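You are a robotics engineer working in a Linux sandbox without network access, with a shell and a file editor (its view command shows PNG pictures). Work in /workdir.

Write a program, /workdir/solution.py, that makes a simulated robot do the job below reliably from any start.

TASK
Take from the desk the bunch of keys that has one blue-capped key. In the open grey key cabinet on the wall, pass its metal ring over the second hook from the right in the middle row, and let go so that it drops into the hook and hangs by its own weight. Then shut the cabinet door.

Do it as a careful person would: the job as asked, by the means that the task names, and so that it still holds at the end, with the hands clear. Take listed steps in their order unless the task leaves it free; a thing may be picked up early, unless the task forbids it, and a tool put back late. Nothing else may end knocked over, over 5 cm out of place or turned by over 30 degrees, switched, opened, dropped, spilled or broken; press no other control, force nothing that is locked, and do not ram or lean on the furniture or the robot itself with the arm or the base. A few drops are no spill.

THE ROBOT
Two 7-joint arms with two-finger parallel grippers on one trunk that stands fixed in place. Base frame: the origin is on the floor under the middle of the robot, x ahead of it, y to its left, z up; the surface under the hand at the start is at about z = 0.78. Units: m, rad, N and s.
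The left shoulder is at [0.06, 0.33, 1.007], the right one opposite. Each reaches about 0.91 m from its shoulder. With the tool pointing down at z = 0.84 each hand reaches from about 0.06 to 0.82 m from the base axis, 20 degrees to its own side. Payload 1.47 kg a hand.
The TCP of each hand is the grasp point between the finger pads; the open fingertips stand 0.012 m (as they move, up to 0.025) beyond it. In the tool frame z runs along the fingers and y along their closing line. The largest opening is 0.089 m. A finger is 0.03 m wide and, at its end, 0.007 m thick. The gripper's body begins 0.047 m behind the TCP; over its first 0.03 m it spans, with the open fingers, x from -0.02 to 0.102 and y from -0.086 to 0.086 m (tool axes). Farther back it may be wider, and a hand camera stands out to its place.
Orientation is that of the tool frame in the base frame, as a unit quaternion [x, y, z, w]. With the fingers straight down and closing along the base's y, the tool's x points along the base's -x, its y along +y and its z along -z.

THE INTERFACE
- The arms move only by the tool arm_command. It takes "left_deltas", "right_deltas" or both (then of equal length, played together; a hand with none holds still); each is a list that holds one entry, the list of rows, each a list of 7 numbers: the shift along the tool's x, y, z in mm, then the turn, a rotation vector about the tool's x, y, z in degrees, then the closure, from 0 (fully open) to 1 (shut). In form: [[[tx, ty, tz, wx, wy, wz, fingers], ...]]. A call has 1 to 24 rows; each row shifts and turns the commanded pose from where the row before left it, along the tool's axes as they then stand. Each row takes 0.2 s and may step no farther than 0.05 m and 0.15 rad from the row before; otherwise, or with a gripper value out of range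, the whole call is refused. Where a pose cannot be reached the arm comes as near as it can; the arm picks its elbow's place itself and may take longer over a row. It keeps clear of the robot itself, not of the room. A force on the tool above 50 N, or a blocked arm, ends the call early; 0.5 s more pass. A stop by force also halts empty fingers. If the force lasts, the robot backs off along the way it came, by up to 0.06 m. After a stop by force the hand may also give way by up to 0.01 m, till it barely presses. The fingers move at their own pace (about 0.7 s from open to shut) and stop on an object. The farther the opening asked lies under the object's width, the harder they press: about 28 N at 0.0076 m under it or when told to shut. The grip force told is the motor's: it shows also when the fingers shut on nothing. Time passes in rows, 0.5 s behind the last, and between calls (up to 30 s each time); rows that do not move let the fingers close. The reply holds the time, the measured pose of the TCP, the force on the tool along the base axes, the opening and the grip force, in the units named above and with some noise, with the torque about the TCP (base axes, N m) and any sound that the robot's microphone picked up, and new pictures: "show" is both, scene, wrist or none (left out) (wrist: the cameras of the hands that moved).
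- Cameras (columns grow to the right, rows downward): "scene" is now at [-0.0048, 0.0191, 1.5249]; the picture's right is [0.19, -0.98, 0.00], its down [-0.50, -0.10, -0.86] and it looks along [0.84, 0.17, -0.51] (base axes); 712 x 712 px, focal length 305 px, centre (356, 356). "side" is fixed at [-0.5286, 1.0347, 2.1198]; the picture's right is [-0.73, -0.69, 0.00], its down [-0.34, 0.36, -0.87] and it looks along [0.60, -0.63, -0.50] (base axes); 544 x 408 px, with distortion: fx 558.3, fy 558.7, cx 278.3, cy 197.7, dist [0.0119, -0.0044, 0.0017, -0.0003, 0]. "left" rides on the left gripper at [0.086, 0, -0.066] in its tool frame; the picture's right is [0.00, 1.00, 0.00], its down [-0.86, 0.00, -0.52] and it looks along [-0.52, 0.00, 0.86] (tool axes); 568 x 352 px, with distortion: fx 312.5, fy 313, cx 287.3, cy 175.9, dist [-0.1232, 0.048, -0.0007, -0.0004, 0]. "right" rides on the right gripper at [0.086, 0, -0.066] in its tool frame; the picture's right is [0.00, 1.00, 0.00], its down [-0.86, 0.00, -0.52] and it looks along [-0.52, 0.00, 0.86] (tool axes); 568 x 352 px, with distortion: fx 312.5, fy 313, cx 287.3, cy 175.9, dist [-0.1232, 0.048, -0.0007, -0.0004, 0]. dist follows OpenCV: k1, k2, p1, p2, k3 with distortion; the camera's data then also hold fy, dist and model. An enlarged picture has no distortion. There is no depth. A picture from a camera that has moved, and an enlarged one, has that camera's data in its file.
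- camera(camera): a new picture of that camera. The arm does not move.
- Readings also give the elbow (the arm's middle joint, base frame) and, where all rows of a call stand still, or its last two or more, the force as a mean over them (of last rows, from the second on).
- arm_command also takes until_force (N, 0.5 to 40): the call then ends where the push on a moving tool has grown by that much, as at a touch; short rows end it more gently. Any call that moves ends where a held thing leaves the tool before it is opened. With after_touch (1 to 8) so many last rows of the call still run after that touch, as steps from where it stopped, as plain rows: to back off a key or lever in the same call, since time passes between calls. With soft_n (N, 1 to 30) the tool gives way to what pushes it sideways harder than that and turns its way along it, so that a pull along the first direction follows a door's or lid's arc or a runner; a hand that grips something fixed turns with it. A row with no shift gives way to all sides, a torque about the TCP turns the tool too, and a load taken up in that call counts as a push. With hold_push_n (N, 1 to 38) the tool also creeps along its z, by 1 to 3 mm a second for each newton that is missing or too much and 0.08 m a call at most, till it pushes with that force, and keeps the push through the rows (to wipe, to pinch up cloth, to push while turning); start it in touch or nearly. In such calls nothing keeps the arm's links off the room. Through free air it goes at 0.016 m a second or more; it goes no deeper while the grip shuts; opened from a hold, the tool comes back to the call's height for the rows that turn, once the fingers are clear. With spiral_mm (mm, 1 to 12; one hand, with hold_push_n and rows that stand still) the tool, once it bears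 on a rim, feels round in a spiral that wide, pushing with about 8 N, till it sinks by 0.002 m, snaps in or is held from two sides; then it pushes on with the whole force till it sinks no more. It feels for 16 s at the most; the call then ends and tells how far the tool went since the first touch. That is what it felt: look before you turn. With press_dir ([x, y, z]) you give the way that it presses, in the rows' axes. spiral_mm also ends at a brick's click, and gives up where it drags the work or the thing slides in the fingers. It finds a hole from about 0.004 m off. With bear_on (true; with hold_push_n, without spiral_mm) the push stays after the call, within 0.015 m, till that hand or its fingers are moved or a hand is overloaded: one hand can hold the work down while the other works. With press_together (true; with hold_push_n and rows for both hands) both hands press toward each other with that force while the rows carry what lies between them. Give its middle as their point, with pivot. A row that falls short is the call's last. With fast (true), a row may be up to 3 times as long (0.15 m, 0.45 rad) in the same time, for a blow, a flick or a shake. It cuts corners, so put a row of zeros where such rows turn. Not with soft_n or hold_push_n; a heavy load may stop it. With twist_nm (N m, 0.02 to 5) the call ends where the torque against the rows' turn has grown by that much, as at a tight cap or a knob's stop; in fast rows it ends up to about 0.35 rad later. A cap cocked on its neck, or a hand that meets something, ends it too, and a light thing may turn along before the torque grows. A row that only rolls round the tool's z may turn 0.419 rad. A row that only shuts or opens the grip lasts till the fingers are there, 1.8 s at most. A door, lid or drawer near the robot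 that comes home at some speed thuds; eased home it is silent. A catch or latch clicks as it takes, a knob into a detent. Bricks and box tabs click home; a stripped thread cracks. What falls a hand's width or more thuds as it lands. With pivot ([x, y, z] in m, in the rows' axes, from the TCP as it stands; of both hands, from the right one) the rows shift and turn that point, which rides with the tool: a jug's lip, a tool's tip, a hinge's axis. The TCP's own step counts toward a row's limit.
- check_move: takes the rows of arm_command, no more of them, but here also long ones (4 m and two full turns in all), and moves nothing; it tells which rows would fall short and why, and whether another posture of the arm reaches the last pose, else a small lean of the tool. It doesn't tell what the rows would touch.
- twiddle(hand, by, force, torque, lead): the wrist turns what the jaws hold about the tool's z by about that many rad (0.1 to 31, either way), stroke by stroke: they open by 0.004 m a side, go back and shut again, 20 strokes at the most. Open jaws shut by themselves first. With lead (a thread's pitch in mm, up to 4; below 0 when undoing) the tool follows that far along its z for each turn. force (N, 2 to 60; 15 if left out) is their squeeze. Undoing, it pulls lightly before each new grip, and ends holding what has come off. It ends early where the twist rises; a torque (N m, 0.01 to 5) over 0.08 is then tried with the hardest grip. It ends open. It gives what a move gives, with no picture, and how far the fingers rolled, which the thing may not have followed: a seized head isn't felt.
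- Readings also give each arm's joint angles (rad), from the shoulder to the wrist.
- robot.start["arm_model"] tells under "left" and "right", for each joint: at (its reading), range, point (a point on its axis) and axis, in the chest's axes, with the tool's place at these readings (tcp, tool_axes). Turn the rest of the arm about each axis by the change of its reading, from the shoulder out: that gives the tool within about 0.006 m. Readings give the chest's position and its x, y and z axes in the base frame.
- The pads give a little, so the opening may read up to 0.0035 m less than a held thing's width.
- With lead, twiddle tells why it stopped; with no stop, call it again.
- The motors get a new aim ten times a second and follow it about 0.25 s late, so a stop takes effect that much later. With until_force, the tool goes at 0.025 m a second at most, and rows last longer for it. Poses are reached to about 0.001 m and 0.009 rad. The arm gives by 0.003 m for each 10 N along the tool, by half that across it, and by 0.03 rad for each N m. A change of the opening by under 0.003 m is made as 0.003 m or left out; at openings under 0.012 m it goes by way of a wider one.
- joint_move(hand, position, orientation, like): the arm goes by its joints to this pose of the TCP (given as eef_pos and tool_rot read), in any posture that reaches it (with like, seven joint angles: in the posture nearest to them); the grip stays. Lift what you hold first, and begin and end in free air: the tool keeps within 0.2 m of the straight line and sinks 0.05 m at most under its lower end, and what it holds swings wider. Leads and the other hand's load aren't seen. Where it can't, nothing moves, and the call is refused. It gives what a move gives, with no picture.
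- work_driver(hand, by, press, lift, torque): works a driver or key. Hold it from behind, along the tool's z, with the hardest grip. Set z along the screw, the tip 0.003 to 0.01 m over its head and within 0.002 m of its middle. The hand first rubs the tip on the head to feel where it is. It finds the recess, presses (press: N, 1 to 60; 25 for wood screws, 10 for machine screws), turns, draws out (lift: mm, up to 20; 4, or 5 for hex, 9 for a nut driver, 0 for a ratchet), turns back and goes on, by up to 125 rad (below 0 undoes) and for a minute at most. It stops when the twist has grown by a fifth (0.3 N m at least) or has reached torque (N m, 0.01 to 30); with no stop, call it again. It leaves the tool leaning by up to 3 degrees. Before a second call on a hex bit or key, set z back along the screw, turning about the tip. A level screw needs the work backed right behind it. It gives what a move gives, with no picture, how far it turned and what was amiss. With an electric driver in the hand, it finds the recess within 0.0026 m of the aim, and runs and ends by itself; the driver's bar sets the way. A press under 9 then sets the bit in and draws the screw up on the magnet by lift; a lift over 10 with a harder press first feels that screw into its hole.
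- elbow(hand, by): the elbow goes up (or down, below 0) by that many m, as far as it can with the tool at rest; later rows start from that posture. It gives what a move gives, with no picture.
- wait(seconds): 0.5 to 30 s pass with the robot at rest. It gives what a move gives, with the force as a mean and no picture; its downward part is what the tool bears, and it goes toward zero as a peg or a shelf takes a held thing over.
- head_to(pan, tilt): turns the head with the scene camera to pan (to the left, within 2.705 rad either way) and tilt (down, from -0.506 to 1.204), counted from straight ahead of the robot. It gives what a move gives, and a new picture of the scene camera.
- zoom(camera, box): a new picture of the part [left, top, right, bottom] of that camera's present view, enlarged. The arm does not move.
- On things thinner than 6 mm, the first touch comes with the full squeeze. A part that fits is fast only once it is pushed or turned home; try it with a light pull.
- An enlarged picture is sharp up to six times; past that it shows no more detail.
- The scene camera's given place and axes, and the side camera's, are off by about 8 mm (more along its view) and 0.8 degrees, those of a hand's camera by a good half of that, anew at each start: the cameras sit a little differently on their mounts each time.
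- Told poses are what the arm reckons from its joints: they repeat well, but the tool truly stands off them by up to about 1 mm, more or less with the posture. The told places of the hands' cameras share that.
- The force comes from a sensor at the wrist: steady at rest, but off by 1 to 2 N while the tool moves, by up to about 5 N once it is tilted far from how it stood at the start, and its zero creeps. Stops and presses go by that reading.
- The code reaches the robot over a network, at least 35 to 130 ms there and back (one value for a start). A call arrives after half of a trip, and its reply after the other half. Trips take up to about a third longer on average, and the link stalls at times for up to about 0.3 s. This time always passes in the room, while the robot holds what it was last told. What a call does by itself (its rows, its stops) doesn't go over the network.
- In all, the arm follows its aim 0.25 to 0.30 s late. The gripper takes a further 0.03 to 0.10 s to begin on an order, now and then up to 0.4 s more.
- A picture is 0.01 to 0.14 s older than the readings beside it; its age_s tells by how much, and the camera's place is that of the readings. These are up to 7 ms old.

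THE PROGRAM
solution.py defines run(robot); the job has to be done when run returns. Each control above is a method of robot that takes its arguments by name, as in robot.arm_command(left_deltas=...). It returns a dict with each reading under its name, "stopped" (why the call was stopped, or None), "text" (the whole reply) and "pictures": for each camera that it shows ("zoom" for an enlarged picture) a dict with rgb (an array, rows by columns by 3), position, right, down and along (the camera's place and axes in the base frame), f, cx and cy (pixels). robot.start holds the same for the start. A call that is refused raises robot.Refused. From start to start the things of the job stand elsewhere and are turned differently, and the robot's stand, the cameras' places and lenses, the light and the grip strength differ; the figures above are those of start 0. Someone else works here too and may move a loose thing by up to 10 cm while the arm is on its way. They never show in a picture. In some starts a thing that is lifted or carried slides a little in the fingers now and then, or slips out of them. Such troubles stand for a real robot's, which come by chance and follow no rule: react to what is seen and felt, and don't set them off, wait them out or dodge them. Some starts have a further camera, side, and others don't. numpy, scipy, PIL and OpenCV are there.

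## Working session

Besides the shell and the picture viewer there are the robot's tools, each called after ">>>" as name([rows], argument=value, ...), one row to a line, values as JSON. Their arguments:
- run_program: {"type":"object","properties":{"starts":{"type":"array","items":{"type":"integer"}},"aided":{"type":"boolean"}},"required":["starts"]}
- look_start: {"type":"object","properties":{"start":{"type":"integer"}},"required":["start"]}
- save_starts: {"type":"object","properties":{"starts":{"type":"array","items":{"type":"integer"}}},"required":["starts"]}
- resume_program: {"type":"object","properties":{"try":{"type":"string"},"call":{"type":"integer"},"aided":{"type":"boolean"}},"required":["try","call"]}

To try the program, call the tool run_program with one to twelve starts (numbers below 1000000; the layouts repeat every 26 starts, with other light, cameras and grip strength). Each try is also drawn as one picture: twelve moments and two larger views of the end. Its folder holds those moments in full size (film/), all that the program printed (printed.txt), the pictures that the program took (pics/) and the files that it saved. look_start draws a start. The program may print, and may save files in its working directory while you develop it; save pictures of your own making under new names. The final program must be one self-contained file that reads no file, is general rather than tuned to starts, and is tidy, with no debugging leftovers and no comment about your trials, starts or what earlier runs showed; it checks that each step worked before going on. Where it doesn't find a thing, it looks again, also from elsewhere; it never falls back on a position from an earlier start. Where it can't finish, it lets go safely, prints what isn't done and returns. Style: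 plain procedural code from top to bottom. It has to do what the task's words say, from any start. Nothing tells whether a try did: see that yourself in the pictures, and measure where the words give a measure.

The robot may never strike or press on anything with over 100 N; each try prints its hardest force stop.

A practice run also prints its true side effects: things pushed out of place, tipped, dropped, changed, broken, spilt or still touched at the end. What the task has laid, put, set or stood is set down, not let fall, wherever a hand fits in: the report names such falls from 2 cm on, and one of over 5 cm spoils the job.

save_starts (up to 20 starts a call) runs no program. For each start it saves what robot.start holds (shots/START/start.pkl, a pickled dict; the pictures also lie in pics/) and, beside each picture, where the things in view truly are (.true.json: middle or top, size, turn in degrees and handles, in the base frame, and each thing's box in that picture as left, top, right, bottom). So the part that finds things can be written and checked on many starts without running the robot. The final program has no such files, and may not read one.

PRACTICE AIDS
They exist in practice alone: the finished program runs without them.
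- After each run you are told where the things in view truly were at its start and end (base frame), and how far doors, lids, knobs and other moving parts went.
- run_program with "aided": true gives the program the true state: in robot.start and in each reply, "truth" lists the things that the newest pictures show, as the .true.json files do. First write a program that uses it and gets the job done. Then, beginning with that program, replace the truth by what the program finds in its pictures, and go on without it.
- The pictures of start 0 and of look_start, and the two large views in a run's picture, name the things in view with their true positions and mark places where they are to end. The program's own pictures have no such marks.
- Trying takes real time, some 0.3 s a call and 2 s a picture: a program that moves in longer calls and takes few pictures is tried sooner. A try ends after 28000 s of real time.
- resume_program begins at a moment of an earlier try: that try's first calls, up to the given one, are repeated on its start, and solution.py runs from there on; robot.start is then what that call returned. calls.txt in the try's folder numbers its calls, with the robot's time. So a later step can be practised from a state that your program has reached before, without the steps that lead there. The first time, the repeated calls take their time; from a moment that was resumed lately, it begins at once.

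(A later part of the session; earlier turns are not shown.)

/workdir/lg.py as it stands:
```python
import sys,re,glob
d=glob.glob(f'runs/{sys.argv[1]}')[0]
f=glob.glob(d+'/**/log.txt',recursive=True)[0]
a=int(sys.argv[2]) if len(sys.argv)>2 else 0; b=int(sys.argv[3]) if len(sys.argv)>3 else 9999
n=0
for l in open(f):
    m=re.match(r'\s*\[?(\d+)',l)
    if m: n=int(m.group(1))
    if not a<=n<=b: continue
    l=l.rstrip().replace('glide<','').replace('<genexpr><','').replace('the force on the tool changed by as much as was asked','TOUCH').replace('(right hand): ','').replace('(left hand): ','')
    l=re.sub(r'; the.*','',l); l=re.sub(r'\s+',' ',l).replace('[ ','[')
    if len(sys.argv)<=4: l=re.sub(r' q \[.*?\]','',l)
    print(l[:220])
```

>>> run_program(starts=[6,0,10,8], aided=true)

```text
start 6: the program ran to its end; ended at 182 s after 97 calls; force stops 0; side effects: none; picture: runs/011_start6/film.png
truly, at the start (base frame, m): bunch of keys middle [0.369, 0.032, 0.783], turned 19.0 degrees; middle fourth key hook top [0.816, 0.047, 1.388], turned -90.0 degrees; key cabinet door middle [0.613, 0.28, 1.38], turned to 105.0 degrees (shut 0.0, open 105.0); alarm test key middle [0.405, 0.402, 0.806], slid to -0.0 (shut 0.0, open 0.002)
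truly, at the end (base frame, m): bunch of keys middle [0.814, 0.047, 1.358], turned 133.0 degrees; middle fourth key hook top [0.816, 0.047, 1.388], turned -90.0 degrees; key cabinet door middle [0.768, 0.099, 1.38], turned to -0.0 degrees (shut 0.0, open 105.0); mug middle [0.378, -0.674, 0.896], turned -130.0 degrees; alarm test key middle [0.405, 0.402, 0.806], slid to -0.0 (shut 0.0, open 0.002); carbon monoxide alarm middle [0.425, 0.43, 0.792], turned -90.0 degrees; alarm battery flap middle [0.457, 0.43, 0.805], turned to -0.0 degrees (shut 0.0, open 110.0); alkaline battery middle [0.449, 0.428, 0.791], turned -90.0 degrees; new key card middle [0.42, -0.38, 0.781], turned -82.0 degrees; pen middle [0.41, 0.6, 0.785], turned -20.0 degrees; kettle lid middle [0.601, -0.685, 1.065], turned to -0.0 degrees (shut 0.0, open 82.0); key card middle [0.39, -0.24, 0.781], turned -104.0 degrees; tea bag middle [0.39, -0.77, 0.854], turned -75.0 degrees; kettle switch middle [0.503, -0.737, 0.888], turned to 0.0 degrees (shut 0.0, open 14.0); erase key middle [0.566, -0.386, 0.804], slid to -0.0 (shut 0.0, open 0.002)
truly, parts that move: key cabinet door turns from 0 (shut) to 105 (open) degrees: 105 at the start, -0 to 105 on the way, -0 at the end; alarm test key slides from 0 (shut) to 2 (open) mm: -0 at the start, -0 to -0 on the way, -0 at the end; alarm battery flap turns from 0 (shut) to 110 (open) degrees: -0 at the start, -0 to -0 on the way, -0 at the end; terminal OK key slides from 0 (shut) to 2 (open) mm: -0 at the start, -0 to -0 on the way, -0 at the end; terminal 0 key slides from 0 (shut) to 2 (open) mm: -0 at the start, -0 to -0 on the way, -0 at the end; terminal C key slides from 0 (shut) to 2 (open) mm: -0 at the start, -0 to -0 on the way, -0 at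 the end; terminal 9 key slides from 0 (shut) to 2 (open) mm: -0 at the start, -0 to -0 on the way, -0 at the end; terminal 8 key slides from 0 (shut) to 2 (open) mm: -0 at the start, -0 to -0 on the way, -0 at the end
Done: the keys hang on their hook and the cabinet door is shut.
cal {'right': array([ 4. , -1.2, -1.6])} calls 94 time 181.3

start 0: the program ran to its end; ended at 170 s after 82 calls; force stops 0; side effects: none; picture: runs/011_start0/film.png
truly, at the start (base frame, m): bunch of keys middle [0.355, -0.195, 0.783], turned -29.0 degrees; middle fourth key hook top [0.866, 0.047, 1.388], turned -90.0 degrees; key cabinet door middle [0.663, 0.28, 1.38], turned to 105.0 degrees (shut 0.0, open 105.0); alarm test key middle [0.455, 0.402, 0.806], slid to -0.0 (shut 0.0, open 0.002)
truly, at the end (base frame, m): bunch of keys middle [0.864, 0.047, 1.358], turned 69.0 degrees; middle fourth key hook top [0.866, 0.047, 1.388], turned -90.0 degrees; key cabinet door middle [0.818, 0.099, 1.38], turned to -0.0 degrees (shut 0.0, open 105.0); mug middle [0.428, -0.674, 0.896], turned -130.0 degrees; alarm test key middle [0.455, 0.402, 0.806], slid to -0.0 (shut 0.0, open 0.002); carbon monoxide alarm middle [0.475, 0.43, 0.792], turned -90.0 degrees; alarm battery flap middle [0.507, 0.43, 0.805], turned to -0.0 degrees (shut 0.0, open 110.0); new key card middle [0.47, -0.38, 0.781], turned -82.0 degrees; alkaline battery middle [0.499, 0.428, 0.791], turned -90.0 degrees; pen middle [0.46, 0.6, 0.785], turned -20.0 degrees; key card middle [0.44, -0.24, 0.781], turned -104.0 degrees; tea bag middle [0.44, -0.77, 0.854], turned -75.0 degrees
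truly, parts that move: key cabinet door turns from 0 (shut) to 105 (open) degrees: 105 at the start, -0 to 105 on the way, -0 at the end; alarm test key slides from 0 (shut) to 2 (open) mm: -0 at the start, -0 to -0 on the way, -0 at the end; terminal C key slides from 0 (shut) to 2 (open) mm: -0 at the start, -0 to -0 on the way, -0 at the end; terminal 0 key slides from 0 (shut) to 2 (open) mm: -0 at the start, -0 to -0 on the way, -0 at the end; terminal 7 key slides from 0 (shut) to 2 (open) mm: -0 at the start, -0 to -0 on the way, -0 at the end; terminal OK key slides from 0 (shut) to 2 (open) mm: -0 at the start, -0 to -0 on the way, -0 at the end; terminal 8 key slides from 0 (shut) to 2 (open) mm: -0 at the start, -0 to -0 on the way, -0 at the end; terminal 4 key slides from 0 (shut) to 2 (open) mm: -0 at the start, -0 to -0 on the way, -0 at the end
Done: the keys hang on their hook and the cabinet door is shut.
cal {'left': array([-3.3,  3.3,  6.9])} calls 80 time 170.2

start 10: the program ran to its end; ended at 101 s after 55 calls; force stops 0; side effects: none; picture: runs/011_start10/film.png
truly, at the start (base frame, m): bunch of keys middle [0.369, -0.194, 0.783], turned 160.0 degrees; middle fourth key hook top [0.766, -0.153, 1.388], turned -90.0 degrees; key cabinet door middle [0.563, 0.08, 1.38], turned to 105.0 degrees (shut 0.0, open 105.0); middle code wheel middle [0.713, 0.35, 1.308], turned to 0.0 degrees (shut 0.0, open 300.0); right code wheel middle [0.713, 0.29, 1.308], turned to 0.0 degrees (shut 0.0, open 300.0); key safe door middle [0.723, 0.349, 1.283], turned to 0.0 degrees (shut 0.0, open 110.0); left code wheel middle [0.713, 0.41, 1.308], turned to 0.0 degrees (shut 0.0, open 300.0); terminal OK key middle [0.449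, -0.279, 0.816], slid to -0.0 (shut 0.0, open 0.002); terminal 0 key middle [0.449, -0.25, 0.816], slid to -0.0 (shut 0.0, open 0.002); terminal 9 key middle [0.474, -0.279, 0.816], slid to -0.0 (shut 0.0, open 0.002); alarm battery flap middle [0.407, 0.23, 0.805], turned to -0.0 degrees (shut 0.0, open 110.0); alarm test key middle [0.355, 0.202, 0.806], slid to -0.0 (shut 0.0, open 0.002); terminal C key middle [0.449, -0.221, 0.816], slid to -0.0 (shut 0.0, open 0.002); terminal 8 key middle [0.474, -0.25, 0.816], slid to -0.0 (shut 0.0, open 0.002)
truly, at the end (base frame, m): bunch of keys middle [0.763, -0.153, 1.358], turned 151.0 degrees; middle fourth key hook top [0.766, -0.153, 1.388], turned -90.0 degrees; key cabinet door middle [0.718, -0.101, 1.38], turned to -0.0 degrees (shut 0.0, open 105.0); key card middle [0.34, -0.44, 0.781], turned -104.0 degrees; pen middle [0.36, 0.4, 0.785], turned -20.0 degrees; guest registration card middle [0.37, 0.56, 0.78], turned -86.0 degrees; new key card middle [0.37, -0.58, 0.781], turned -82.0 degrees; terminal OK key middle [0.449, -0.279, 0.816], slid to -0.0 (shut 0.0, open 0.002); terminal 9 key middle [0.474, -0.279, 0.816], slid to -0.0 (shut 0.0, open 0.002); terminal 0 key middle [0.449, -0.25, 0.816], slid to -0.0 (shut 0.0, open 0.002); carbon monoxide alarm middle [0.375, 0.23, 0.792], turned -90.0 degrees; alarm battery flap middle [0.407, 0.23, 0.805], turned to -0.0 degrees (shut 0.0, open 110.0); alarm test key middle [0.355, 0.202, 0.806], slid to -0.0 (shut 0.0, open 0.002); erase key middle [0.516, -0.586, 0.804], slid to -0.0 (shut 0.0, open 0.002); terminal 6 key middle [0.499, -0.279, 0.816], slid to -0.0 (shut 0.0, open 0.002); terminal 8 key middle [0.474, -0.25, 0.816], slid to -0.0 (shut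 0.0, open 0.002)
truly, parts that move: key cabinet door turns from 0 (shut) to 105 (open) degrees: 105 at the start, -0 to 105 on the way, -0 at the end; middle code wheel turns from 0 (shut) to 300 (open) degrees: 0 at the start, 0 to 0 on the way, 0 at the end; right code wheel turns from 0 (shut) to 300 (open) degrees: 0 at the start, 0 to 0 on the way, 0 at the end; key safe door turns from 0 (shut) to 110 (open) degrees: 0 at the start, 0 to 0 on the way, 0 at the end; left code wheel turns from 0 (shut) to 300 (open) degrees: 0 at the start, 0 to 0 on the way, 0 at the end; terminal OK key slides from 0 (shut) to 2 (open) mm: -0 at the start, -0 to -0 on the way, -0 at the end; terminal 0 key slides from 0 (shut) to 2 (open) mm: -0 at the start, -0 to -0 on the way, -0 at the end; terminal 9 key slides from 0 (shut) to 2 (open) mm: -0 at the start, -0 to -0 on the way, -0 at the end
Done: the keys hang on their hook and the cabinet door is shut.
cal {'right': array([-3.3,  0.5,  0.7])} calls 55 time 101.2

start 8: the program ran to its end; ended at 120 s after 68 calls; force stops 0; side effects: none; picture: runs/011_start8/film.png
truly, at the start (base frame, m): bunch of keys middle [0.343, 0.015, 0.783], turned 148.0 degrees; middle fourth key hook top [0.766, -0.053, 1.388], turned -90.0 degrees; key cabinet door middle [0.563, 0.18, 1.38], turned to 105.0 degrees (shut 0.0, open 105.0); right code wheel middle [0.713, 0.39, 1.308], turned to 0.0 degrees (shut 0.0, open 300.0); middle code wheel middle [0.713, 0.45, 1.308], turned to 0.0 degrees (shut 0.0, open 300.0); key safe door middle [0.723, 0.449, 1.283], turned to 0.0 degrees (shut 0.0, open 110.0); alarm test key middle [0.355, 0.302, 0.806], slid to -0.0 (shut 0.0, open 0.002); alarm battery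 flap middle [0.407, 0.33, 0.805], turned to -0.0 degrees (shut 0.0, open 110.0); left code wheel middle [0.713, 0.51, 1.308], turned to 0.0 degrees (shut 0.0, open 300.0); carbon monoxide alarm middle [0.375, 0.33, 0.792], turned -90.0 degrees; alkaline battery middle [0.399, 0.328, 0.791], turned -90.0 degrees; key card middle [0.34, -0.34, 0.781], turned -104.0 degrees
truly, at the end (base frame, m): bunch of keys middle [0.763, -0.054, 1.358], turned -168.0 degrees; middle fourth key hook top [0.766, -0.053, 1.388], turned -90.0 degrees; key cabinet door middle [0.718, -0.001, 1.38], turned to -0.0 degrees (shut 0.0, open 105.0); pen middle [0.36, 0.5, 0.785], turned -20.0 degrees; new key card middle [0.37, -0.48, 0.781], turned -82.0 degrees; alarm test key middle [0.355, 0.302, 0.806], slid to -0.0 (shut 0.0, open 0.002); carbon monoxide alarm middle [0.375, 0.33, 0.792], turned -90.0 degrees; key card middle [0.34, -0.34, 0.781], turned -104.0 degrees; alarm battery flap middle [0.407, 0.33, 0.805], turned to -0.0 degrees (shut 0.0, open 110.0); alkaline battery middle [0.399, 0.328, 0.791], turned -90.0 degrees; mug middle [0.328, -0.774, 0.896], turned -130.0 degrees; guest registration card middle [0.37, 0.66, 0.78], turned -86.0 degrees; erase key middle [0.516, -0.486, 0.804], slid to -0.0 (shut 0.0, open 0.002); write key middle [0.55, -0.486, 0.804], slid to -0.0 (shut 0.0, open 0.002); kettle lid middle [0.551, -0.785, 1.065], turned to -0.0 degrees (shut 0.0, open 82.0); nights dial middle [0.615, -0.47, 0.857], turned to 0.0 degrees (shut 0.0, open 200.0)
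truly, parts that move: key cabinet door turns from 0 (shut) to 105 (open) degrees: 105 at the start, -0 to 105 on the way, -0 at the end; right code wheel turns from 0 (shut) to 300 (open) degrees: 0 at the start, 0 to 0 on the way, 0 at the end; middle code wheel turns from 0 (shut) to 300 (open) degrees: 0 at the start, 0 to 0 on the way, 0 at the end; key safe door turns from 0 (shut) to 110 (open) degrees: 0 at the start, 0 to 0 on the way, 0 at the end; alarm test key slides from 0 (shut) to 2 (open) mm: -0 at the start, -0 to -0 on the way, -0 at the end; alarm battery flap turns from 0 (shut) to 110 (open) degrees: -0 at the start, -0 to -0 on the way, -0 at the end; left code wheel turns from 0 (shut) to 300 (open) degrees: 0 at the start, 0 to 0 on the way, 0 at the end; terminal C key slides from 0 (shut) to 2 (open) mm: -0 at the start, -0 to -0 on the way, -0 at the end
Done: the keys hang on their hook and the cabinet door is shut.
cal {'right': array([ 1.5, -1.4, -2. ])} calls 67 time 120.4
```

```bash
cd /workdir && python3 lg.py 011_start6 0 200 q | cut -c1-230
```

```text
 [1] CASE 0.86/0.5 7.5s [814.6 48.8 1377.9] rot [-0.3 0.7 -0.7] ERR [-1.4 1.8 -10.1]
 [2] CAB 0.70/0.45 0.7s [816.3 48.4 1376.6] rot [-0.2 0.8 0.5] ERR [0.3 1.4 -11.4]
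 3 7.0 travel<park l [0.2597, 0.4603, 1.1199] F [0.3, 0.0, 0.3] w 0.0148 g 0.0 q [1.3 -1.4 -0.5 2.1 -0.7 2.3 -2.4]
 [5] KEYS 0.64/0.33 1.4s [333.4 24.8 780.9] rot [-0.6 0.3 20.6] ERR [-15.1 0.5 1.2]
 6 11.8 travel r [0.3194, -0.0999, 1.05] F [0.1, -0.1, 0.3] w 0.0148 g 0.0 q [1.1 -0.5 -0.3 2.2 -0.2 1.4 -2.3]
 7 14.2 swing<pick_up r [0.3586, 0.0345, 0.9156] F [0.2, -0.1, -0.2] w 0.0148 g 0.0 q [0. 0.1 0.9 2.1 -0.1 1. -2.6]
 [8] FINGERS 1.28/0.75 0.8s [355.3 31.9 917.2] rot [-32.4 176.9 0.2]
 [8] KEYS 0.61/0.33 1.7s [348.6 23.8 779.7] rot [-0.4 -0.7 20.2] ERR [0. -0.6 0.4]
 9 16.4 pick_up r [0.3969, 0.0416, 0.8949] F [0.3, -0.2, -0.4] w 0.0148 g 0.0 q [0.1 0.3 0.8 2. -0.2 0.9 -2.5]
 10 19.8 pick_up r [0.3967, 0.0412, 0.8274] F [-0.1, -0.1, 0.1] w 0.0148 g 0.1 q [0.1 0.4 0.7 2.1 -0.4 0.8 -2.4]
 [11] KEYS 0.62/0.33 0.2s [348.6 24.5 781.2] rot [0.6 0.6 21. ] ERR [-0. 0.3 1.5] inhand [-1.1 1.3 21.6] [0.7 0.3 0.8]
 12 21.1 pinch<pick_up r [0.3977, 0.043, 0.8174] F [0.1, -0.1, 0.1] w 0.0148 g 0.0 q [0.1 0.4 0.7 2.1 -0.4 0.8 -2.4]
 13 23.7 pinch<pick_up r [0.3976, 0.0428, 0.8064] F [-0.2, -0.2, 0.3] w 0.0144 g 0.1 q [0.2 0.4 0.7 2.1 -0.4 0.8 -2.4] in row 10 TOUCH
 [14] KEYS 0.62/0.33 1.8s [348.8 24.6 781.2] rot [0.1 -0.3 20.8] ERR [0.2 0.3 1.8] inhand [0.4 0.3 -0. ] [0. -0.4 -0.2]
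 15 25.4 nudge<pinch<pick_up r [0.3964, 0.043, 0.8065] F [0.0, -0.1, 0.1] w 0.0148 g 0.0 q [0.2 0.4 0.7 2.1 -0.4 0.8 -2.4]
 16 26.6 set_fingers<pinch<pick_up r [0.3967, 0.043, 0.8064] F [0.0, 0.0, -0.4] w 0.0084 g 27.7 q [0.2 0.4 0.7 2.1 -0.4 0.7 -2.4]
 17 28.3 pinch<pick_up r [0.3981, 0.0427, 0.9073] F [0.1, 0.2, -0.2] w 0.0 g 22.6 q [0.1 0.3 0.8 2. -0.2 1. -2.5] in row 4 the held thing left the tool
 18 29.1 pick_up r [0.3979, 0.0413, 0.9155] F [0.2, 0.1, -0.1] w 0.0148 g 0.0 q [0.1 0.2 0.8 2. -0.2 1. -2.5]
 19 30.1 swing<pick_up r [0.374, 0.0324, 0.9149] F [-0.2, 0.0, 0.1] w 0.0148 g 0.1 q [0. 0.1 0.9 2.1 -0.1 1. -2.5]
 [20] KEYS 0.61/0.33 0.9s [360.2 29.2 780.2] rot [-0.6 0.7 19.6] ERR [-0.3 -0.5 0.4]
 21 31.9 pick_up r [0.4083, 0.0478, 0.8945] F [0.1, 0.4, 0.3] w 0.0148 g 0.1 q [0.1 0.3 0.8 2. -0.3 1. -2.5]
 22 35.2 pick_up r [0.4087, 0.0457, 0.8266] F [0.1, -0.1, 0.1] w 0.0148 g 0.0 q [0.1 0.4 0.7 2. -0.4 0.8 -2.4]
 [23] KEYS 0.63/0.33 0.2s [360.7 29.8 781.6] rot [0.4 1.3 20.3] ERR [0.2 0.4 1.6] inhand [-1.8 1.4 21.1] [0.2 1.2 0.8]
 24 36.5 pinch<pick_up r [0.4095, 0.0476, 0.8181] F [-0.1, -0.4, 0.2] w 0.0148 g 0.0 q [0.2 0.5 0.7 2. -0.4 0.8 -2.4]
 25 39.0 pinch<pick_up r [0.4099, 0.0478, 0.8064] F [0.2, -0.1, 0.4] w 0.0148 g 0.0 q [0.2 0.5 0.7 2. -0.4 0.8 -2.4] in row 9 TOUCH
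 [26] KEYS 0.63/0.33 0.6s [361.1 29.9 781.3] rot [0.1 -0.3 20.1] ERR [0.6 0.4 1.9] inhand [0.3 -0. -0.1] [0.3 -0.2 -0.4]
 27 40.5 nudge<pinch<pick_up r [0.4098, 0.0479, 0.8064] F [0.2, 0.1, 0.2] w 0.0148 g 0.1 q [0.2 0.5 0.7 2. -0.4 0.8 -2.4]
 28 41.7 set_fingers<pinch<pick_up r [0.4099, 0.0479, 0.8063] F [-0.2, 0.0, 0.0] w 0.0088 g 27.6 q [0.2 0.5 0.7 2. -0.4 0.8 -2.4]
 29 43.1 pinch<pick_up r [0.409, 0.047, 0.9071] F [0.3, -0.1, -0.7] w 0.0088 g 28.4 q [0.1 0.3 0.8 2. -0.3 1. -2.5]
REFUSED call it found no way there; nothing moved
 30 48.9 swing<carry r [0.4071, 0.0325, 1.0061] F [1.4, 0.9, -0.6] w 0.0088 g 27.6 q [0. -0.4 0.8 2.5 2.6 0.3 -2.7]
 31 50.1 swing<carry r [0.4071, 0.0298, 1.02] F [1.7, 1.4, -0.2] w 0.0088 g 28.1 q [-0.1 -0.5 0.9 2.6 2.9 0.5 -2.5]
REFUSED call it found no way there; nothing moved
 32 54.2 swing<carry r [0.646, 0.0424, 1.3753] F [3.4, 0.8, -0.4] w 0.0084 g 27.8 q [0.8 0.5 0.2 0.8 1.8 -0.7 -2. ]
 [33] CAB 0.38/0.22 0.5s [815.8 48.3 1391.8] rot [0.2 -0.3 0.5] ERR [-0.2 1.3 3.8]
 [33] KEYS 0.61/0.33 0.5s [673.3 49.7 1424.6] rot [116.3 14.9 -123.1] inhand [-1. -0.7 0.4] [1.1 -3.8 -0.4]
 34 56.1 carry r [0.6633, 0.0414, 1.3715] F [3.7, 0.5, -0.6] w 0.0084 g 27.8 q [0.7 0.7 0.3 0.5 1.9 -0.7 -2.2] right hand out of reach, approached as far as the arm can: row 1 (row 1: the arm is stretched; short by 0.007
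 35 57.0 nudge<withdraw r [0.6369, 0.0419, 1.3699] F [2.7, 0.8, -0.1] w 0.0084 g 28.1 q [0.8 0.4 0.2 1. 1.7 -0.7 -1.9]
REFUSED call it found no way there; nothing moved
 36 63.1 swing<withdraw r [0.437, 0.0451, 1.0] F [0.0, 0.0, -0.5] w 0.0084 g 27.6 q [-0.3 0.5 1.3 1.7 -0.5 1.3 0.4]
 37 65.2 swing<put_back r [0.4257, 0.0522, 0.9754] F [0.0, 0.1, 0.0] w 0.0 g 22.4 q [-0.2 0.5 1.2 1.7 -0.5 1.3 -0.2] the held thing left the tool
 38 70.6 put_back r [0.4174, 0.0496, 0.8798] F [0.0, -0.2, 0.0] w 0.0 g 23.1 q [-0.3 0.7 1.3 1.9 -0.8 1.2 -1.2]
 39 75.3 put_back r [0.4106, 0.0486, 0.8074] F [-0.1, 0.0, 1.5] w 0.0 g 22.8 q [-0.3 0.9 1.3 2. -1. 1.1 -1.9] in row 20 TOUCH
 40 76.5 set_fingers<put_back r [0.4111, 0.0479, 0.8088] F [0.7, 0.1, 3.3] w 0.0148 g 0.8 q [-0.3 0.9 1.3 2. -1. 1.1 -2. ]
 41 78.1 nudge<put_back r [0.4102, 0.0486, 0.9176] F [0.1, 0.2, 0.0] w 0.0148 g 0.0 q [-0.4 0.8 1.5 1.9 -0.9 1.3 -2. ]
 42 82.2 travel<park r [0.2622, -0.4613, 1.1204] F [-0.1, 0.2, 0.2] w 0.0148 g 0.2 q [-1.7 1.5 2.7 2.1 -0.7 2.4 -2.7]
 [44] KEYS 0.59/0.33 1.1s [434.7 92.9 775.1] rot [-0.8 2.8 -109.5] ERR [-14.4 1.3 -4.7]
 45 86.8 travel r [0.3183, -0.0996, 1.0492] F [0.6, 0.1, 0.0] w 0.0148 g 0.1 q [-1.2 0.8 2.3 2.2 -0.6 1.6 -2.2]
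 46 89.9 swing<pick_up r [0.4256, 0.0679, 0.9095] F [0.0, 0.1, 0.1] w 0.0148 g 0.1 q [0.2 0.4 0.8 1.8 -0.3 1. -0.2]
 [47] KEYS 0.60/0.33 0.5s [447.5 93.3 781.2] rot [0. 1.2 -108.5] ERR [-1.4 1.6 1.4]
 48 91.5 pick_up r [0.4316, 0.0436, 0.8951] F [0.3, 0.0, 0.0] w 0.0148 g 0.1 q [0.1 0.3 0.7 1.9 -0.3 1. -0.3]
 49 94.9 pick_up r [0.4307, 0.0447, 0.8281] F [0.0, 0.2, -0.1] w 0.0148 g 0.2 q [0.2 0.5 0.7 2. -0.4 0.8 -0.2]
 [50] KEYS 0.58/0.33 0.2s [448.2 92.6 781.5] rot [-0.1 -0.1 -108.4] ERR [-0.7 0.9 2. ] inhand [-0.8 1.6 21.5] [0.1 -0.2 0.2]
 51 96.2 pinch<pick_up r [0.4321, 0.0431, 0.8187] F [0.2, 0.0, 0.1] w 0.0148 g 0.1 q [0.2 0.5 0.7 2. -0.4 0.8 -0.2]
 52 99.0 pinch<pick_up r [0.4322, 0.0436, 0.8066] F [0.1, 0.1, 0.2] w 0.0148 g 0.1 q [0.2 0.5 0.7 2. -0.4 0.8 -0.2] in row 11 TOUCH
 [53] KEYS 0.59/0.33 0.6s [448.6 92.5 782. ] rot [-0.1 -0.6 -108.4] ERR [-0.3 0.8 2.7] inhand [-0.1 -0.1 -0.8] [0.4 -0.6 -0.1]
 54 100.5 nudge<pinch<pick_up r [0.4322, 0.0436, 0.8066] F [0.1, 0.3, 0.0] w 0.0148 g 0.1 q [0.2 0.5 0.7 2. -0.4 0.8 -0.2]
 55 101.7 set_fingers<pinch<pick_up r [0.4322, 0.0433, 0.8067] F [0.1, 0.1, -0.1] w 0.0088 g 27.7 q [0.2 0.5 0.6 2. -0.4 0.8 -0.2]
 56 103.1 pinch<pick_up r [0.4315, 0.0437, 0.9065] F [0.0, 0.0, -0.8] w 0.0088 g 27.7 q [0.1 0.3 0.7 1.9 -0.3 1. -0.3]
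 57 106.3 swing<carry r [0.4068, 0.0298, 1.0199] F [1.8, 0.7, -0.4] w 0.0088 g 28.3 q [-0.1 -0. 0.9 2.8 -0. -1. 0. ]
 58 108.9 swing<carry r [0.6465, 0.0411, 1.3741] F [3.2, 1.2, -0.6] w 0.0088 g 28.5 q [-1.4 -0.5 1.7 1.6 0.1 -0.1 0.4]
 [59] CAB 0.39/0.22 0.8s [816.1 50.2 1389.3] rot [-0. -0.3 0.4] ERR [0.1 3.2 1.3]
 [59] KEYS 0.64/0.33 0.6s [670. 47.4 1426.1] rot [119.6 16.9 -119.5] inhand [0.1 -0.8 -0.5] [0.4 -0.2 -0.8]
 60 111.5 carry r [0.7463, 0.0454, 1.3469] F [3.2, 1.2, -0.6] w 0.0088 g 27.8 q [-2.1 -0.7 2.2 1.2 0.1 -0.1 0.4]
 [61] CAB 0.37/0.22 0.7s [816.4 49. 1387.5] rot [-0.1 -0.5 0.5] ERR [0.4 2. -0.5]
 [61] KEYS 0.61/0.33 0.5s [769.9 50.7 1398. ] rot [121. 16.9 -118.1] inhand [-1.3 0.4 0.5] [0.4 0.7 -0.7]
 62 114.0 hang r [0.7703, 0.0437, 1.341] F [3.4, 1.1, -0.6] w 0.0088 g 27.4 q [-2.2 -0.7 2.3 1.1 0.1 -0. 0.4]
 [63] CAB 0.32/0.22 0.9s [816.1 48.7 1387.3] rot [-0.2 -0.6 0.3] ERR [0.1 1.7 -0.7]
 [63] KEYS 0.63/0.33 1.4s [793.5 49.3 1392.9] rot [120.5 17.1 -118.4] inhand [-0.4 0.1 -0.1] [0.2 0.4 -0.7]
 64 118.0 hang r [0.7945, 0.0444, 1.3323] F [3.3, 1.2, -0.4] w 0.0088 g 28.0 q [-2.3 -0.8 2.4 0.9 0.1 0. 0.4]
 [65] CAB 0.38/0.22 1.3s [816.2 48.4 1386.2] rot [-0.1 -0.8 0.2] ERR [0.2 1.4 -1.8]
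 [65] KEYS 0.63/0.33 1.5s [817.6 50.4 1384. ] rot [120.2 17.4 -118.5] inhand [-0.5 -0.3 -0.3] [-0. 0.2 -0.8]
 66 122.1 nudge<ring_on_hook<hang r [0.7945, 0.0442, 1.3259] F [3.4, 0.9, 0.5] w 0.0088 g 28.0 q [-2.3 -0.8 2.4 0.9 0.1 -0. 0.4] in row 11 TOUCH
 67 123.0 nudge<ring_on_hook<hang r [0.7944, 0.0444, 1.3283] F [3.2, 1.1, -0.6] w 0.0088 g 27.9 q [-2.3 -0.8 2.4 0.9 0.1 0. 0.4]
 68 124.7 set_fingers<hang r [0.7944, 0.0442, 1.3287] F [3.4, 1.1, -0.1] w 0.0152 g 0.0 q [-2.3 -0.8 2.4 0.9 0.1 0. 0.4]
 69 127.1 nudge<hang r [0.7328, 0.026, 1.3275] F [3.5, 1.5, 0.0] w 0.0152 g 0.0 q [-1.9 -0.6 2.1 1.4 0.1 -0.2 0.4]
 [71] KEYS 0.60/0.33 0.3s [817.8 50.1 1378.1] rot [117.8 13.7 -122.5]
 72 130.4 nudge<withdraw r [0.6362, 0.0267, 1.3277] F [3.0, 0.9, -0.2] w 0.0152 g 0.0 q [-1.3 -0.5 1.6 1.8 0.2 -0.2 0.3]
 73 133.1 swing<withdraw r [0.4368, 0.0457, 0.9998] F [0.3, 0.2, 0.0] w 0.0152 g 0.1 q [0. 0.3 0.9 1.7 -0.2 1.3 0.2]
 74 137.3 travel<park r [0.2578, -0.46, 1.121] F [0.3, 0.1, 0.0] w 0.0152 g 0.1 q [-0.3 -0.8 -0.2 2.2 -0.1 1.7 -1.2]
 DOOR 105.5 true 105.0
 77 140.7 set_fingers<push_door<shut_door l [0.26, 0.4601, 1.1203] F [-0.2, -0.1, 0.1] w 0.0 g 22.9 q [1.3 -1.4 -0.5 2.1 -0.7 2.3 -2.4]
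 78 144.0 swing<push_door<shut_door l [0.4396, 0.4121, 1.1725] F [0.0, -0.3, 0.2] w 0.0 g 23.2 q [-0.8 -0.3 -0.1 2.2 1.2 1.8 -2. ]
 79 145.2 push_door<shut_door l [0.5097, 0.3921, 1.2321] F [0.0, 0.1, 0.1] w 0.0 g 22.1 q [-0.7 -0.2 0. 2. 1.3 1.7 -1.8]
 80 150.7 push_door<shut_door l [0.5191, 0.1454, 1.2326] F [-0.1, 0.0, 0.0] w 0.0 g 22.4 q [-0.6 -0.5 0.4 2.2 1.6 1.2 -1.7]
 81 154.1 push_door<shut_door l [0.6198, 0.0442, 1.233] F [0.1, -0.1, 0.2] w 0.0 g 23.0 q [-0.6 -0.1 0.8 1.9 1.6 0.8 -1.7]
 82 155.3 nudge<shut_door l [0.5744, 0.1202, 1.2504] F [0.2, -0.7, 0.3] w 0.0 g 22.5 q [-0.6 -0.3 0.6 2. 1.6 1.1 -1.7]
 83 158.9 travel<park l [0.26, 0.4614, 1.1208] F [0.3, 0.1, 0.2] w 0.0148 g 0.0 q [-0.9 -0.8 0.2 2.2 0.1 1.7 -1.8]
 DOOR 27.5 true 27.9
 86 161.7 set_fingers<push_door<shut_door r [0.2583, -0.4596, 1.1208] F [0.1, -0.1, -0.1] w 0.0 g 21.2 q [-0.3 -0.8 -0.2 2.2 -0.1 1.7 -1.2]
 87 166.2 swing<push_door<shut_door r [0.4968, 0.062, 1.1723] F [3.2, 1.0, -0.5] w 0.0 g 21.3 q [0. -0.2 0.8 2.1 -1.6 0.7 1.9]
 88 167.4 push_door<shut_door r [0.5674, 0.0412, 1.233] F [3.0, 1.2, -0.4] w 0.0 g 20.8 q [-0. -0.1 0.8 1.9 -1.5 0.6 1.7]
 89 170.8 push_door<shut_door r [0.6975, -0.0099, 1.2332] F [2.8, 1.2, -0.2] w 0.0 g 21.2 q [-0.1 0.2 0.7 1.6 -1.7 0.5 1.6] heard: click
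 90 174.4 press_home<shut_door r [0.7319, -0.0114, 1.2325] F [2.7, 1.3, -0.1] w 0.0 g 21.2 q [-0. 0.4 0.6 1.4 -1.7 0.5 1.6] in row 15 TOUCH
 91 176.2 nudge<shut_door r [0.5822, -0.0135, 1.2319] F [2.8, 0.9, -0.1] w 0.0 g 20.6 q [-0.1 -0.2 0.6 2. -1.5 0.4 1.7]
 92 180.2 travel<park r [0.2597, -0.4602, 1.1211] F [0.2, -0.2, 0.1] w 0.0148 g 0.1 q [0.4 -1. -0.5 2.2 -0.4 1.8 -0.1]
 DOOR -1.4 true -0.0
```

View /workdir/runs/011_start6/film.png

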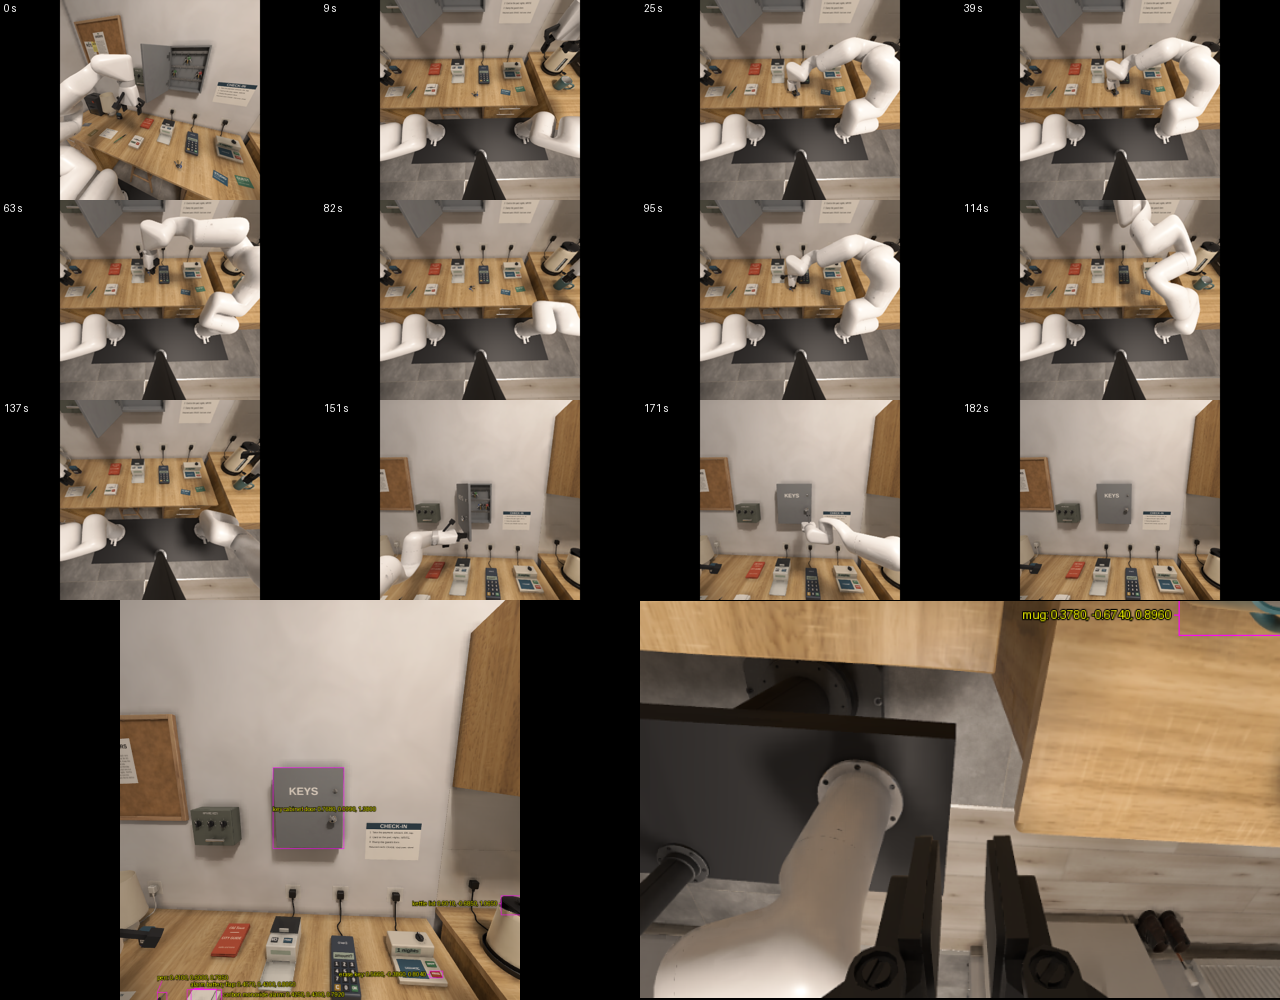

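```bash
cd /workdir && for s in 0 10 8; do echo == $s; python3 lg.py 011_start$s 0 200 q | grep -v "^ \[" | grep -E "REFUSED|carry|left the|withdraw|put_back|reach|<pinch.*w 0.00" | cut -c1-230; done
```

```text
== 0
REFUSED call it found no way there; nothing moved
 7 15.9 swing<pick_up l [0.4761, -0.2116, 0.9246] F [-0.3, -0.1, 0.0] w 0.0144 g 0.2 q [1. 1.2 -0.4 0.3 0.3 1.7 -3. ] left hand out of reach, approached as far as the arm can: row 13 (row 13: the arm is stretched; short 
 8 20.4 swing<withdraw l [0.496, 0.0442, 0.9999] F [0.0, 0.2, -0.1] w 0.0144 g 0.1 q [-0.2 0.2 0.8 1.8 -0.2 1.2 0.1]
REFUSED call it found no way there; nothing moved
 14 37.4 swing<pick_up l [0.4728, -0.2088, 0.9259] F [0.1, 0.2, 0.0] w 0.0144 g 0.0 q [0.8 1.2 0.8 0.4 -0.6 1.8 -2.6] left hand out of reach, approached as far as the arm can: row 4 (row 4: the arm is stretched; short by
 15 42.2 swing<withdraw l [0.4964, 0.0428, 0.9996] F [0.2, 0.1, 0.0] w 0.0144 g 0.0 q [-0.2 0.2 0.8 1.8 -0.2 1.2 0.1]
 41 84.5 set_fingers<pinch<pick_up l [0.4049, -0.1175, 0.8054] F [0.3, 0.1, -0.1] w 0.0087 g 27.5 q [0.4 0.6 0.6 1.8 -0.5 0.9 -2.4]
 43 90.8 swing<carry l [0.4658, -0.0295, 1.0206] F [0.7, -2.3, -1.0] w 0.0087 g 28.0 q [-0.1 0.2 0.9 2.6 0.1 -0.9 -0.2]
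 44 95.7 swing<carry l [0.7108, 0.0499, 1.3919] F [0.0, -3.0, -0.4] w 0.0084 g 28.2 q [-2. -0.3 2.2 1.5 -0. -0.2 0.3]
 46 98.9 carry l [0.8019, 0.0518, 1.3412] F [-0.4, -3.5, -0.7] w 0.0084 g 28.4 q [-2.6 -0.6 2.7 1.2 -0.2 -0.2 0.4]
 58 117.2 nudge<withdraw l [0.6895, 0.0724, 1.3216] F [-0.5, -3.5, -0.3] w 0.0148 g 0.1 q [-1.9 -0.2 2.3 1.8 0.1 -0.5 0. ]
 59 120.1 swing<withdraw l [0.4886, 0.0475, 0.9992] F [-0.1, 0.6, 0.4] w 0.0148 g 0.0 q [-0.2 0.2 0.8 1.8 -0.1 1.2 0.1]
== 10
 16 27.6 set_fingers<pinch<pick_up r [0.3409, -0.1835, 0.8053] F [0.1, -0.3, -0.1] w 0.0089 g 27.7 q [-0.3 -0.3 0.8 2.8 0.3 0.6 0.6]
 18 32.1 swing<carry r [0.354, 0.03, 1.0199] F [-5.8, -3.3, 1.1] w 0.0089 g 28.1 q [0. -0.2 0.8 2.9 -0.1 -1. 0.2]
 19 34.1 swing<carry r [0.5932, -0.1569, 1.3951] F [-4.6, -4.8, -0.3] w 0.0084 g 28.3 q [-0.5 -0.4 0.7 2. 0.1 -0.1 0.1]
 21 36.6 carry r [0.6965, -0.1556, 1.3472] F [-4.4, -4.8, 0.4] w 0.0084 g 28.0 q [-1.5 -0.2 1.6 1.8 0. -0.3 0.2]
 33 54.0 nudge<withdraw r [0.5858, -0.1654, 1.3311] F [-4.8, -5.0, 0.0] w 0.0149 g 0.0 q [-0.5 -0.4 0.7 2.2 0.1 -0.3 0.2]
 34 56.7 swing<withdraw r [0.3852, -0.1527, 1.0004] F [0.2, 0.0, 0.0] w 0.0149 g 0.2 q [-0.3 -0.5 0.7 2.3 0.3 1.2 -0.3]
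== 8
 16 28.1 set_fingers<pinch<pick_up r [0.319, 0.0305, 0.8051] F [0.0, 0.0, 0.4] w 0.0088 g 28.1 q [0.3 0.2 0.7 2.3 -0.3 0.6 1.7]
 17 29.5 pinch<pick_up r [0.3194, 0.0303, 0.9032] F [0.1, -0.3, -0.1] w 0.0 g 22.6 q [0.2 -0. 0.7 2.2 0. 0.9 1.5] in row 4 the held thing left the tool
 28 42.5 set_fingers<pinch<pick_up r [0.3169, 0.0313, 0.8052] F [-0.1, 0.2, 0.3] w 0.0088 g 27.5 q [0.3 0.2 0.7 2.3 -0.2 0.6 1.7]
REFUSED call it found no way there; nothing moved
 30 48.1 swing<carry r [0.3733, 0.0307, 1.0201] F [-0.4, 0.4, -1.9] w 0.0083 g 27.3 q [0.7 -0.1 0.2 2.9 -0. -1. 0. ]
 31 50.9 swing<carry r [0.6114, -0.059, 1.3824] F [-1.2, 0.2, -1.2] w 0.0083 g 27.7 q [-0.9 -0.4 1.2 1.9 0.2 -0.1 0.3]
 33 53.4 carry r [0.6962, -0.0557, 1.3488] F [-1.5, 0.8, -1.2] w 0.0083 g 27.3 q [-1.6 -0.4 1.8 1.7 0.1 -0.2 0.3]
 45 70.5 nudge<withdraw r [0.586, -0.0706, 1.3328] F [-0.6, 0.7, -1.0] w 0.0147 g 0.1 q [-0.7 -0.5 1.1 2.1 0.2 -0.3 0.2]
 46 73.1 swing<withdraw r [0.3862, -0.0555, 0.9999] F [0.0, -0.3, 0.3] w 0.0147 g 0.0 q [-0.2 -0.2 0.8 2.1 0.2 1.2 -0.1]
```

```bash
cd /workdir && cat t16.py; cat dev.py; ls; ls runs/011_start6; grep -n -i "joint_move" runs/011_start6/calls.txt | head -20 | cut -c1-400
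```

```text
from t14 import *
LEVEL=[-1.5,-0.4,1.3,1.8,0,-0.2]
if __name__=='__main__':
  for hand,H in (('right',(0.766,-0.153)),('right',(0.766,-0.003)),('right',(0.816,0.047)),('right',(0.866,-0.153)),('left',(0.866,0.047)),('left',(0.816,0.1))):
    m=now['arm_model'][hand]; H=np.array([*H,1.388]); lo,hi=np.array(m['range']).T
    T=hanging_turn(hand,H); ring=FACING@(RING-GRIP); sv=ring_at((H,np.eye(3)),-0.15,0.05,ring,T); fin=ring_at((H,np.eye(3)),0,-0.01,ring,T)
    qs=posture(hand,*sv,LEVEL); print(hand,H,'survey',qs)
    starts=[]
    for dx,y in ((-0.5,-0.2),(-0.5,0.08),(-0.36,-0.22),(-0.36,0.08),(-0.44,-0.05),(-0.2,-0.02)):
        for az in range(-180,180,120):
            p=np.array([H[0]+dx,y,0.905]); R=aim(np.radians(az),np.pi/2)
            q=posture(hand,p+[0,0,.01],R,[-0.9,0,0.9,2.6,0,0.9]); starts.append((p,R,follow(m,q,[(p,R)])))
    for P in eval(sys.argv[1]):
        res=[]
        stage=np.array([H[0]-P['dx'],-SIDE[hand]*P['y'],P['z']]); R1=aim(bearing(stage-shoulder(hand)),P['dip'])
        q1=posture(hand,stage,R1,P['like']); err=norm(fk(m,q1)[0]-stage)
        B=[body(m,q1+(qs-q1)*t) for t in np.linspace(0,1,20)]
        for p,R,q in starts:
            A=[body(m,q+(q1-q)*t) for t in np.linspace(0,1,20)]
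            steep=np.array([a[0] for a in A if a[1][2,2]<-0.5])
            res.append(np.r_[min(a[3][:8,2].min() for a in A),min(a[3][8:,2].min() for a in A),steep[-1]-H*[1,0,0],steep[:,0].max()-max(p[0],stage[0]),steep[:,0].min()-min(p[0],stage[0]),abs(q1-q).max()])
        res=np.array(res); print('  q',q1,round(err,3),'grip z,tip z',res[:,:2].min(0),'at30',res[:15,2:5].min(0),res[:15,2:5].max(0),'bulge',res[:,5].max().round(2),res[:,6].min().round(2),'dq',np.median(res[:,7]).round(1),
           '| up,door arm,grip,front',np.array([min(b[1][2,2] for b in B),min(door_gap(H,b[2]).min()-0.05 for b in B),min(door_gap(H,b[3]).min() for b in B),min(H[0]-0.037-b[3][:,0].max() for b in B)]))
import json,cv2,numpy as np
from lib0 import *
def load(f):
    d=json.load(open(f.replace('.png','.json')))
    d={k:(np.array(v) if isinstance(v,list) else v) for k,v in d.items()}
    d['rgb']=cv2.imread(f)[:,:,::-1].copy()
    return d
def ray(pic,uv):
    uv=np.asarray(uv,float).reshape(-1,1,2)
    K=np.array([[pic['f'],0,pic['cx']],[0,pic.get('fy',pic['f']),pic['cy']],[0,0,1]])
    xy=cv2.undistortPoints(uv,K,pic.get('dist',np.zeros(5))).reshape(-1,2)
    d=xy[:,:1]*pic['right']+xy[:,1:]*pic['down']+pic['along']
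    return d/np.linalg.norm(d,axis=1,keepdims=True)
def rect(pic,o,ex,ey,w,h,res):
    xs=(np.arange(w)-w/2)*res; ys=(np.arange(h)-h/2)*res
    P=np.asarray(o)+xs[None,:,None]*np.asarray(ex)+ys[:,None,None]*np.asarray(ey)
    uv=proj(pic,P).astype(np.float32)
    return cv2.remap(pic['rgb'],uv[...,0],uv[...,1],cv2.INTER_CUBIC)
def grid(im,step,col=(255,0,255)):
    im=im.copy();h,w=im.shape[:2];o=im.copy()
    for x in range((w//2)%step,w,step): cv2.line(o,(x,0),(x,h),col if x!=w//2 else (0,255,0),1)
    for y in range((h//2)%step,h,step): cv2.line(o,(0,y),(w,y),col if y!=h//2 else (0,255,0),1)
    return cv2.addWeighted(im,0.6,o,0.4,0)
def save(n,im): cv2.imwrite(n,im[:,:,::-1])
def tri(obs):
    A=np.zeros((3,3));b=np.zeros(3);L=[]
    for pic,uv in obs:
        d=ray(pic,uv)[0];M=np.eye(3)-np.outer(d,d);A+=M;b+=M@pic['position'];L.append((M,pic['position']))
    X=np.linalg.solve(A,b)
    return X,[round(1000*np.linalg.norm(M@(X-p)),2) for M,p in L]
import vis0
def draw(pic,model,place,turn,scale=2,gamma=0.7,im=None,col=(0,255,0)):
    if im is None: im=cv2.resize(np.clip(255*(pic['rgb']/255.)**gamma,0,255).astype(np.uint8),None,fx=scale,fy=scale,interpolation=cv2.INTER_CUBIC)
    P=place+model[:,:3]@turn.T;u,v,d=vis0.project(pic,P);u2,v2,_=vis0.project(pic,P+model[:,3:6]@turn.T)
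    L=np.hypot(u2-u,v2-v)+1e-9;sh=model[:,6]*pic['f']/d
    for a,b in zip(u-(v2-v)/L*sh,v+(u2-u)/L*sh):
        if abs(a)<3000 and abs(b)<3000: cv2.circle(im,(int(((a+.5)*scale-.5)*16),int(((b+.5)*scale-.5)*16)),12,col,-1,cv2.LINE_AA,4)
    return im
ba.py
cal1.npy
dev.py
kin.py
lg.py
lib0.py
main.py
mont.py
pics
proto.py
runs
shots
show_truth.py
solution.py
start0
t1.py
t10.py
t11.py
t12.py
t13.py
t14.py
t15.py
t16.py
t17.py
t2.py
t3.py
t4.py
t5.py
t6.py
t7.py
t8.py
t9.py
tail.py
v
vis0.py
vis1.py
calls.txt
film
film.png
log.txt
pics
printed.txt
solution.py
7:7 14.2 s joint_move
19:19 30.1 s joint_move
37:37 65.2 s joint_move
46:46 89.9 s joint_move
57:57 106.3 s joint_move
58:58 108.9 s joint_move
73:73 133.1 s joint_move
78:78 144.0 s joint_move
87:87 166.2 s joint_move
```

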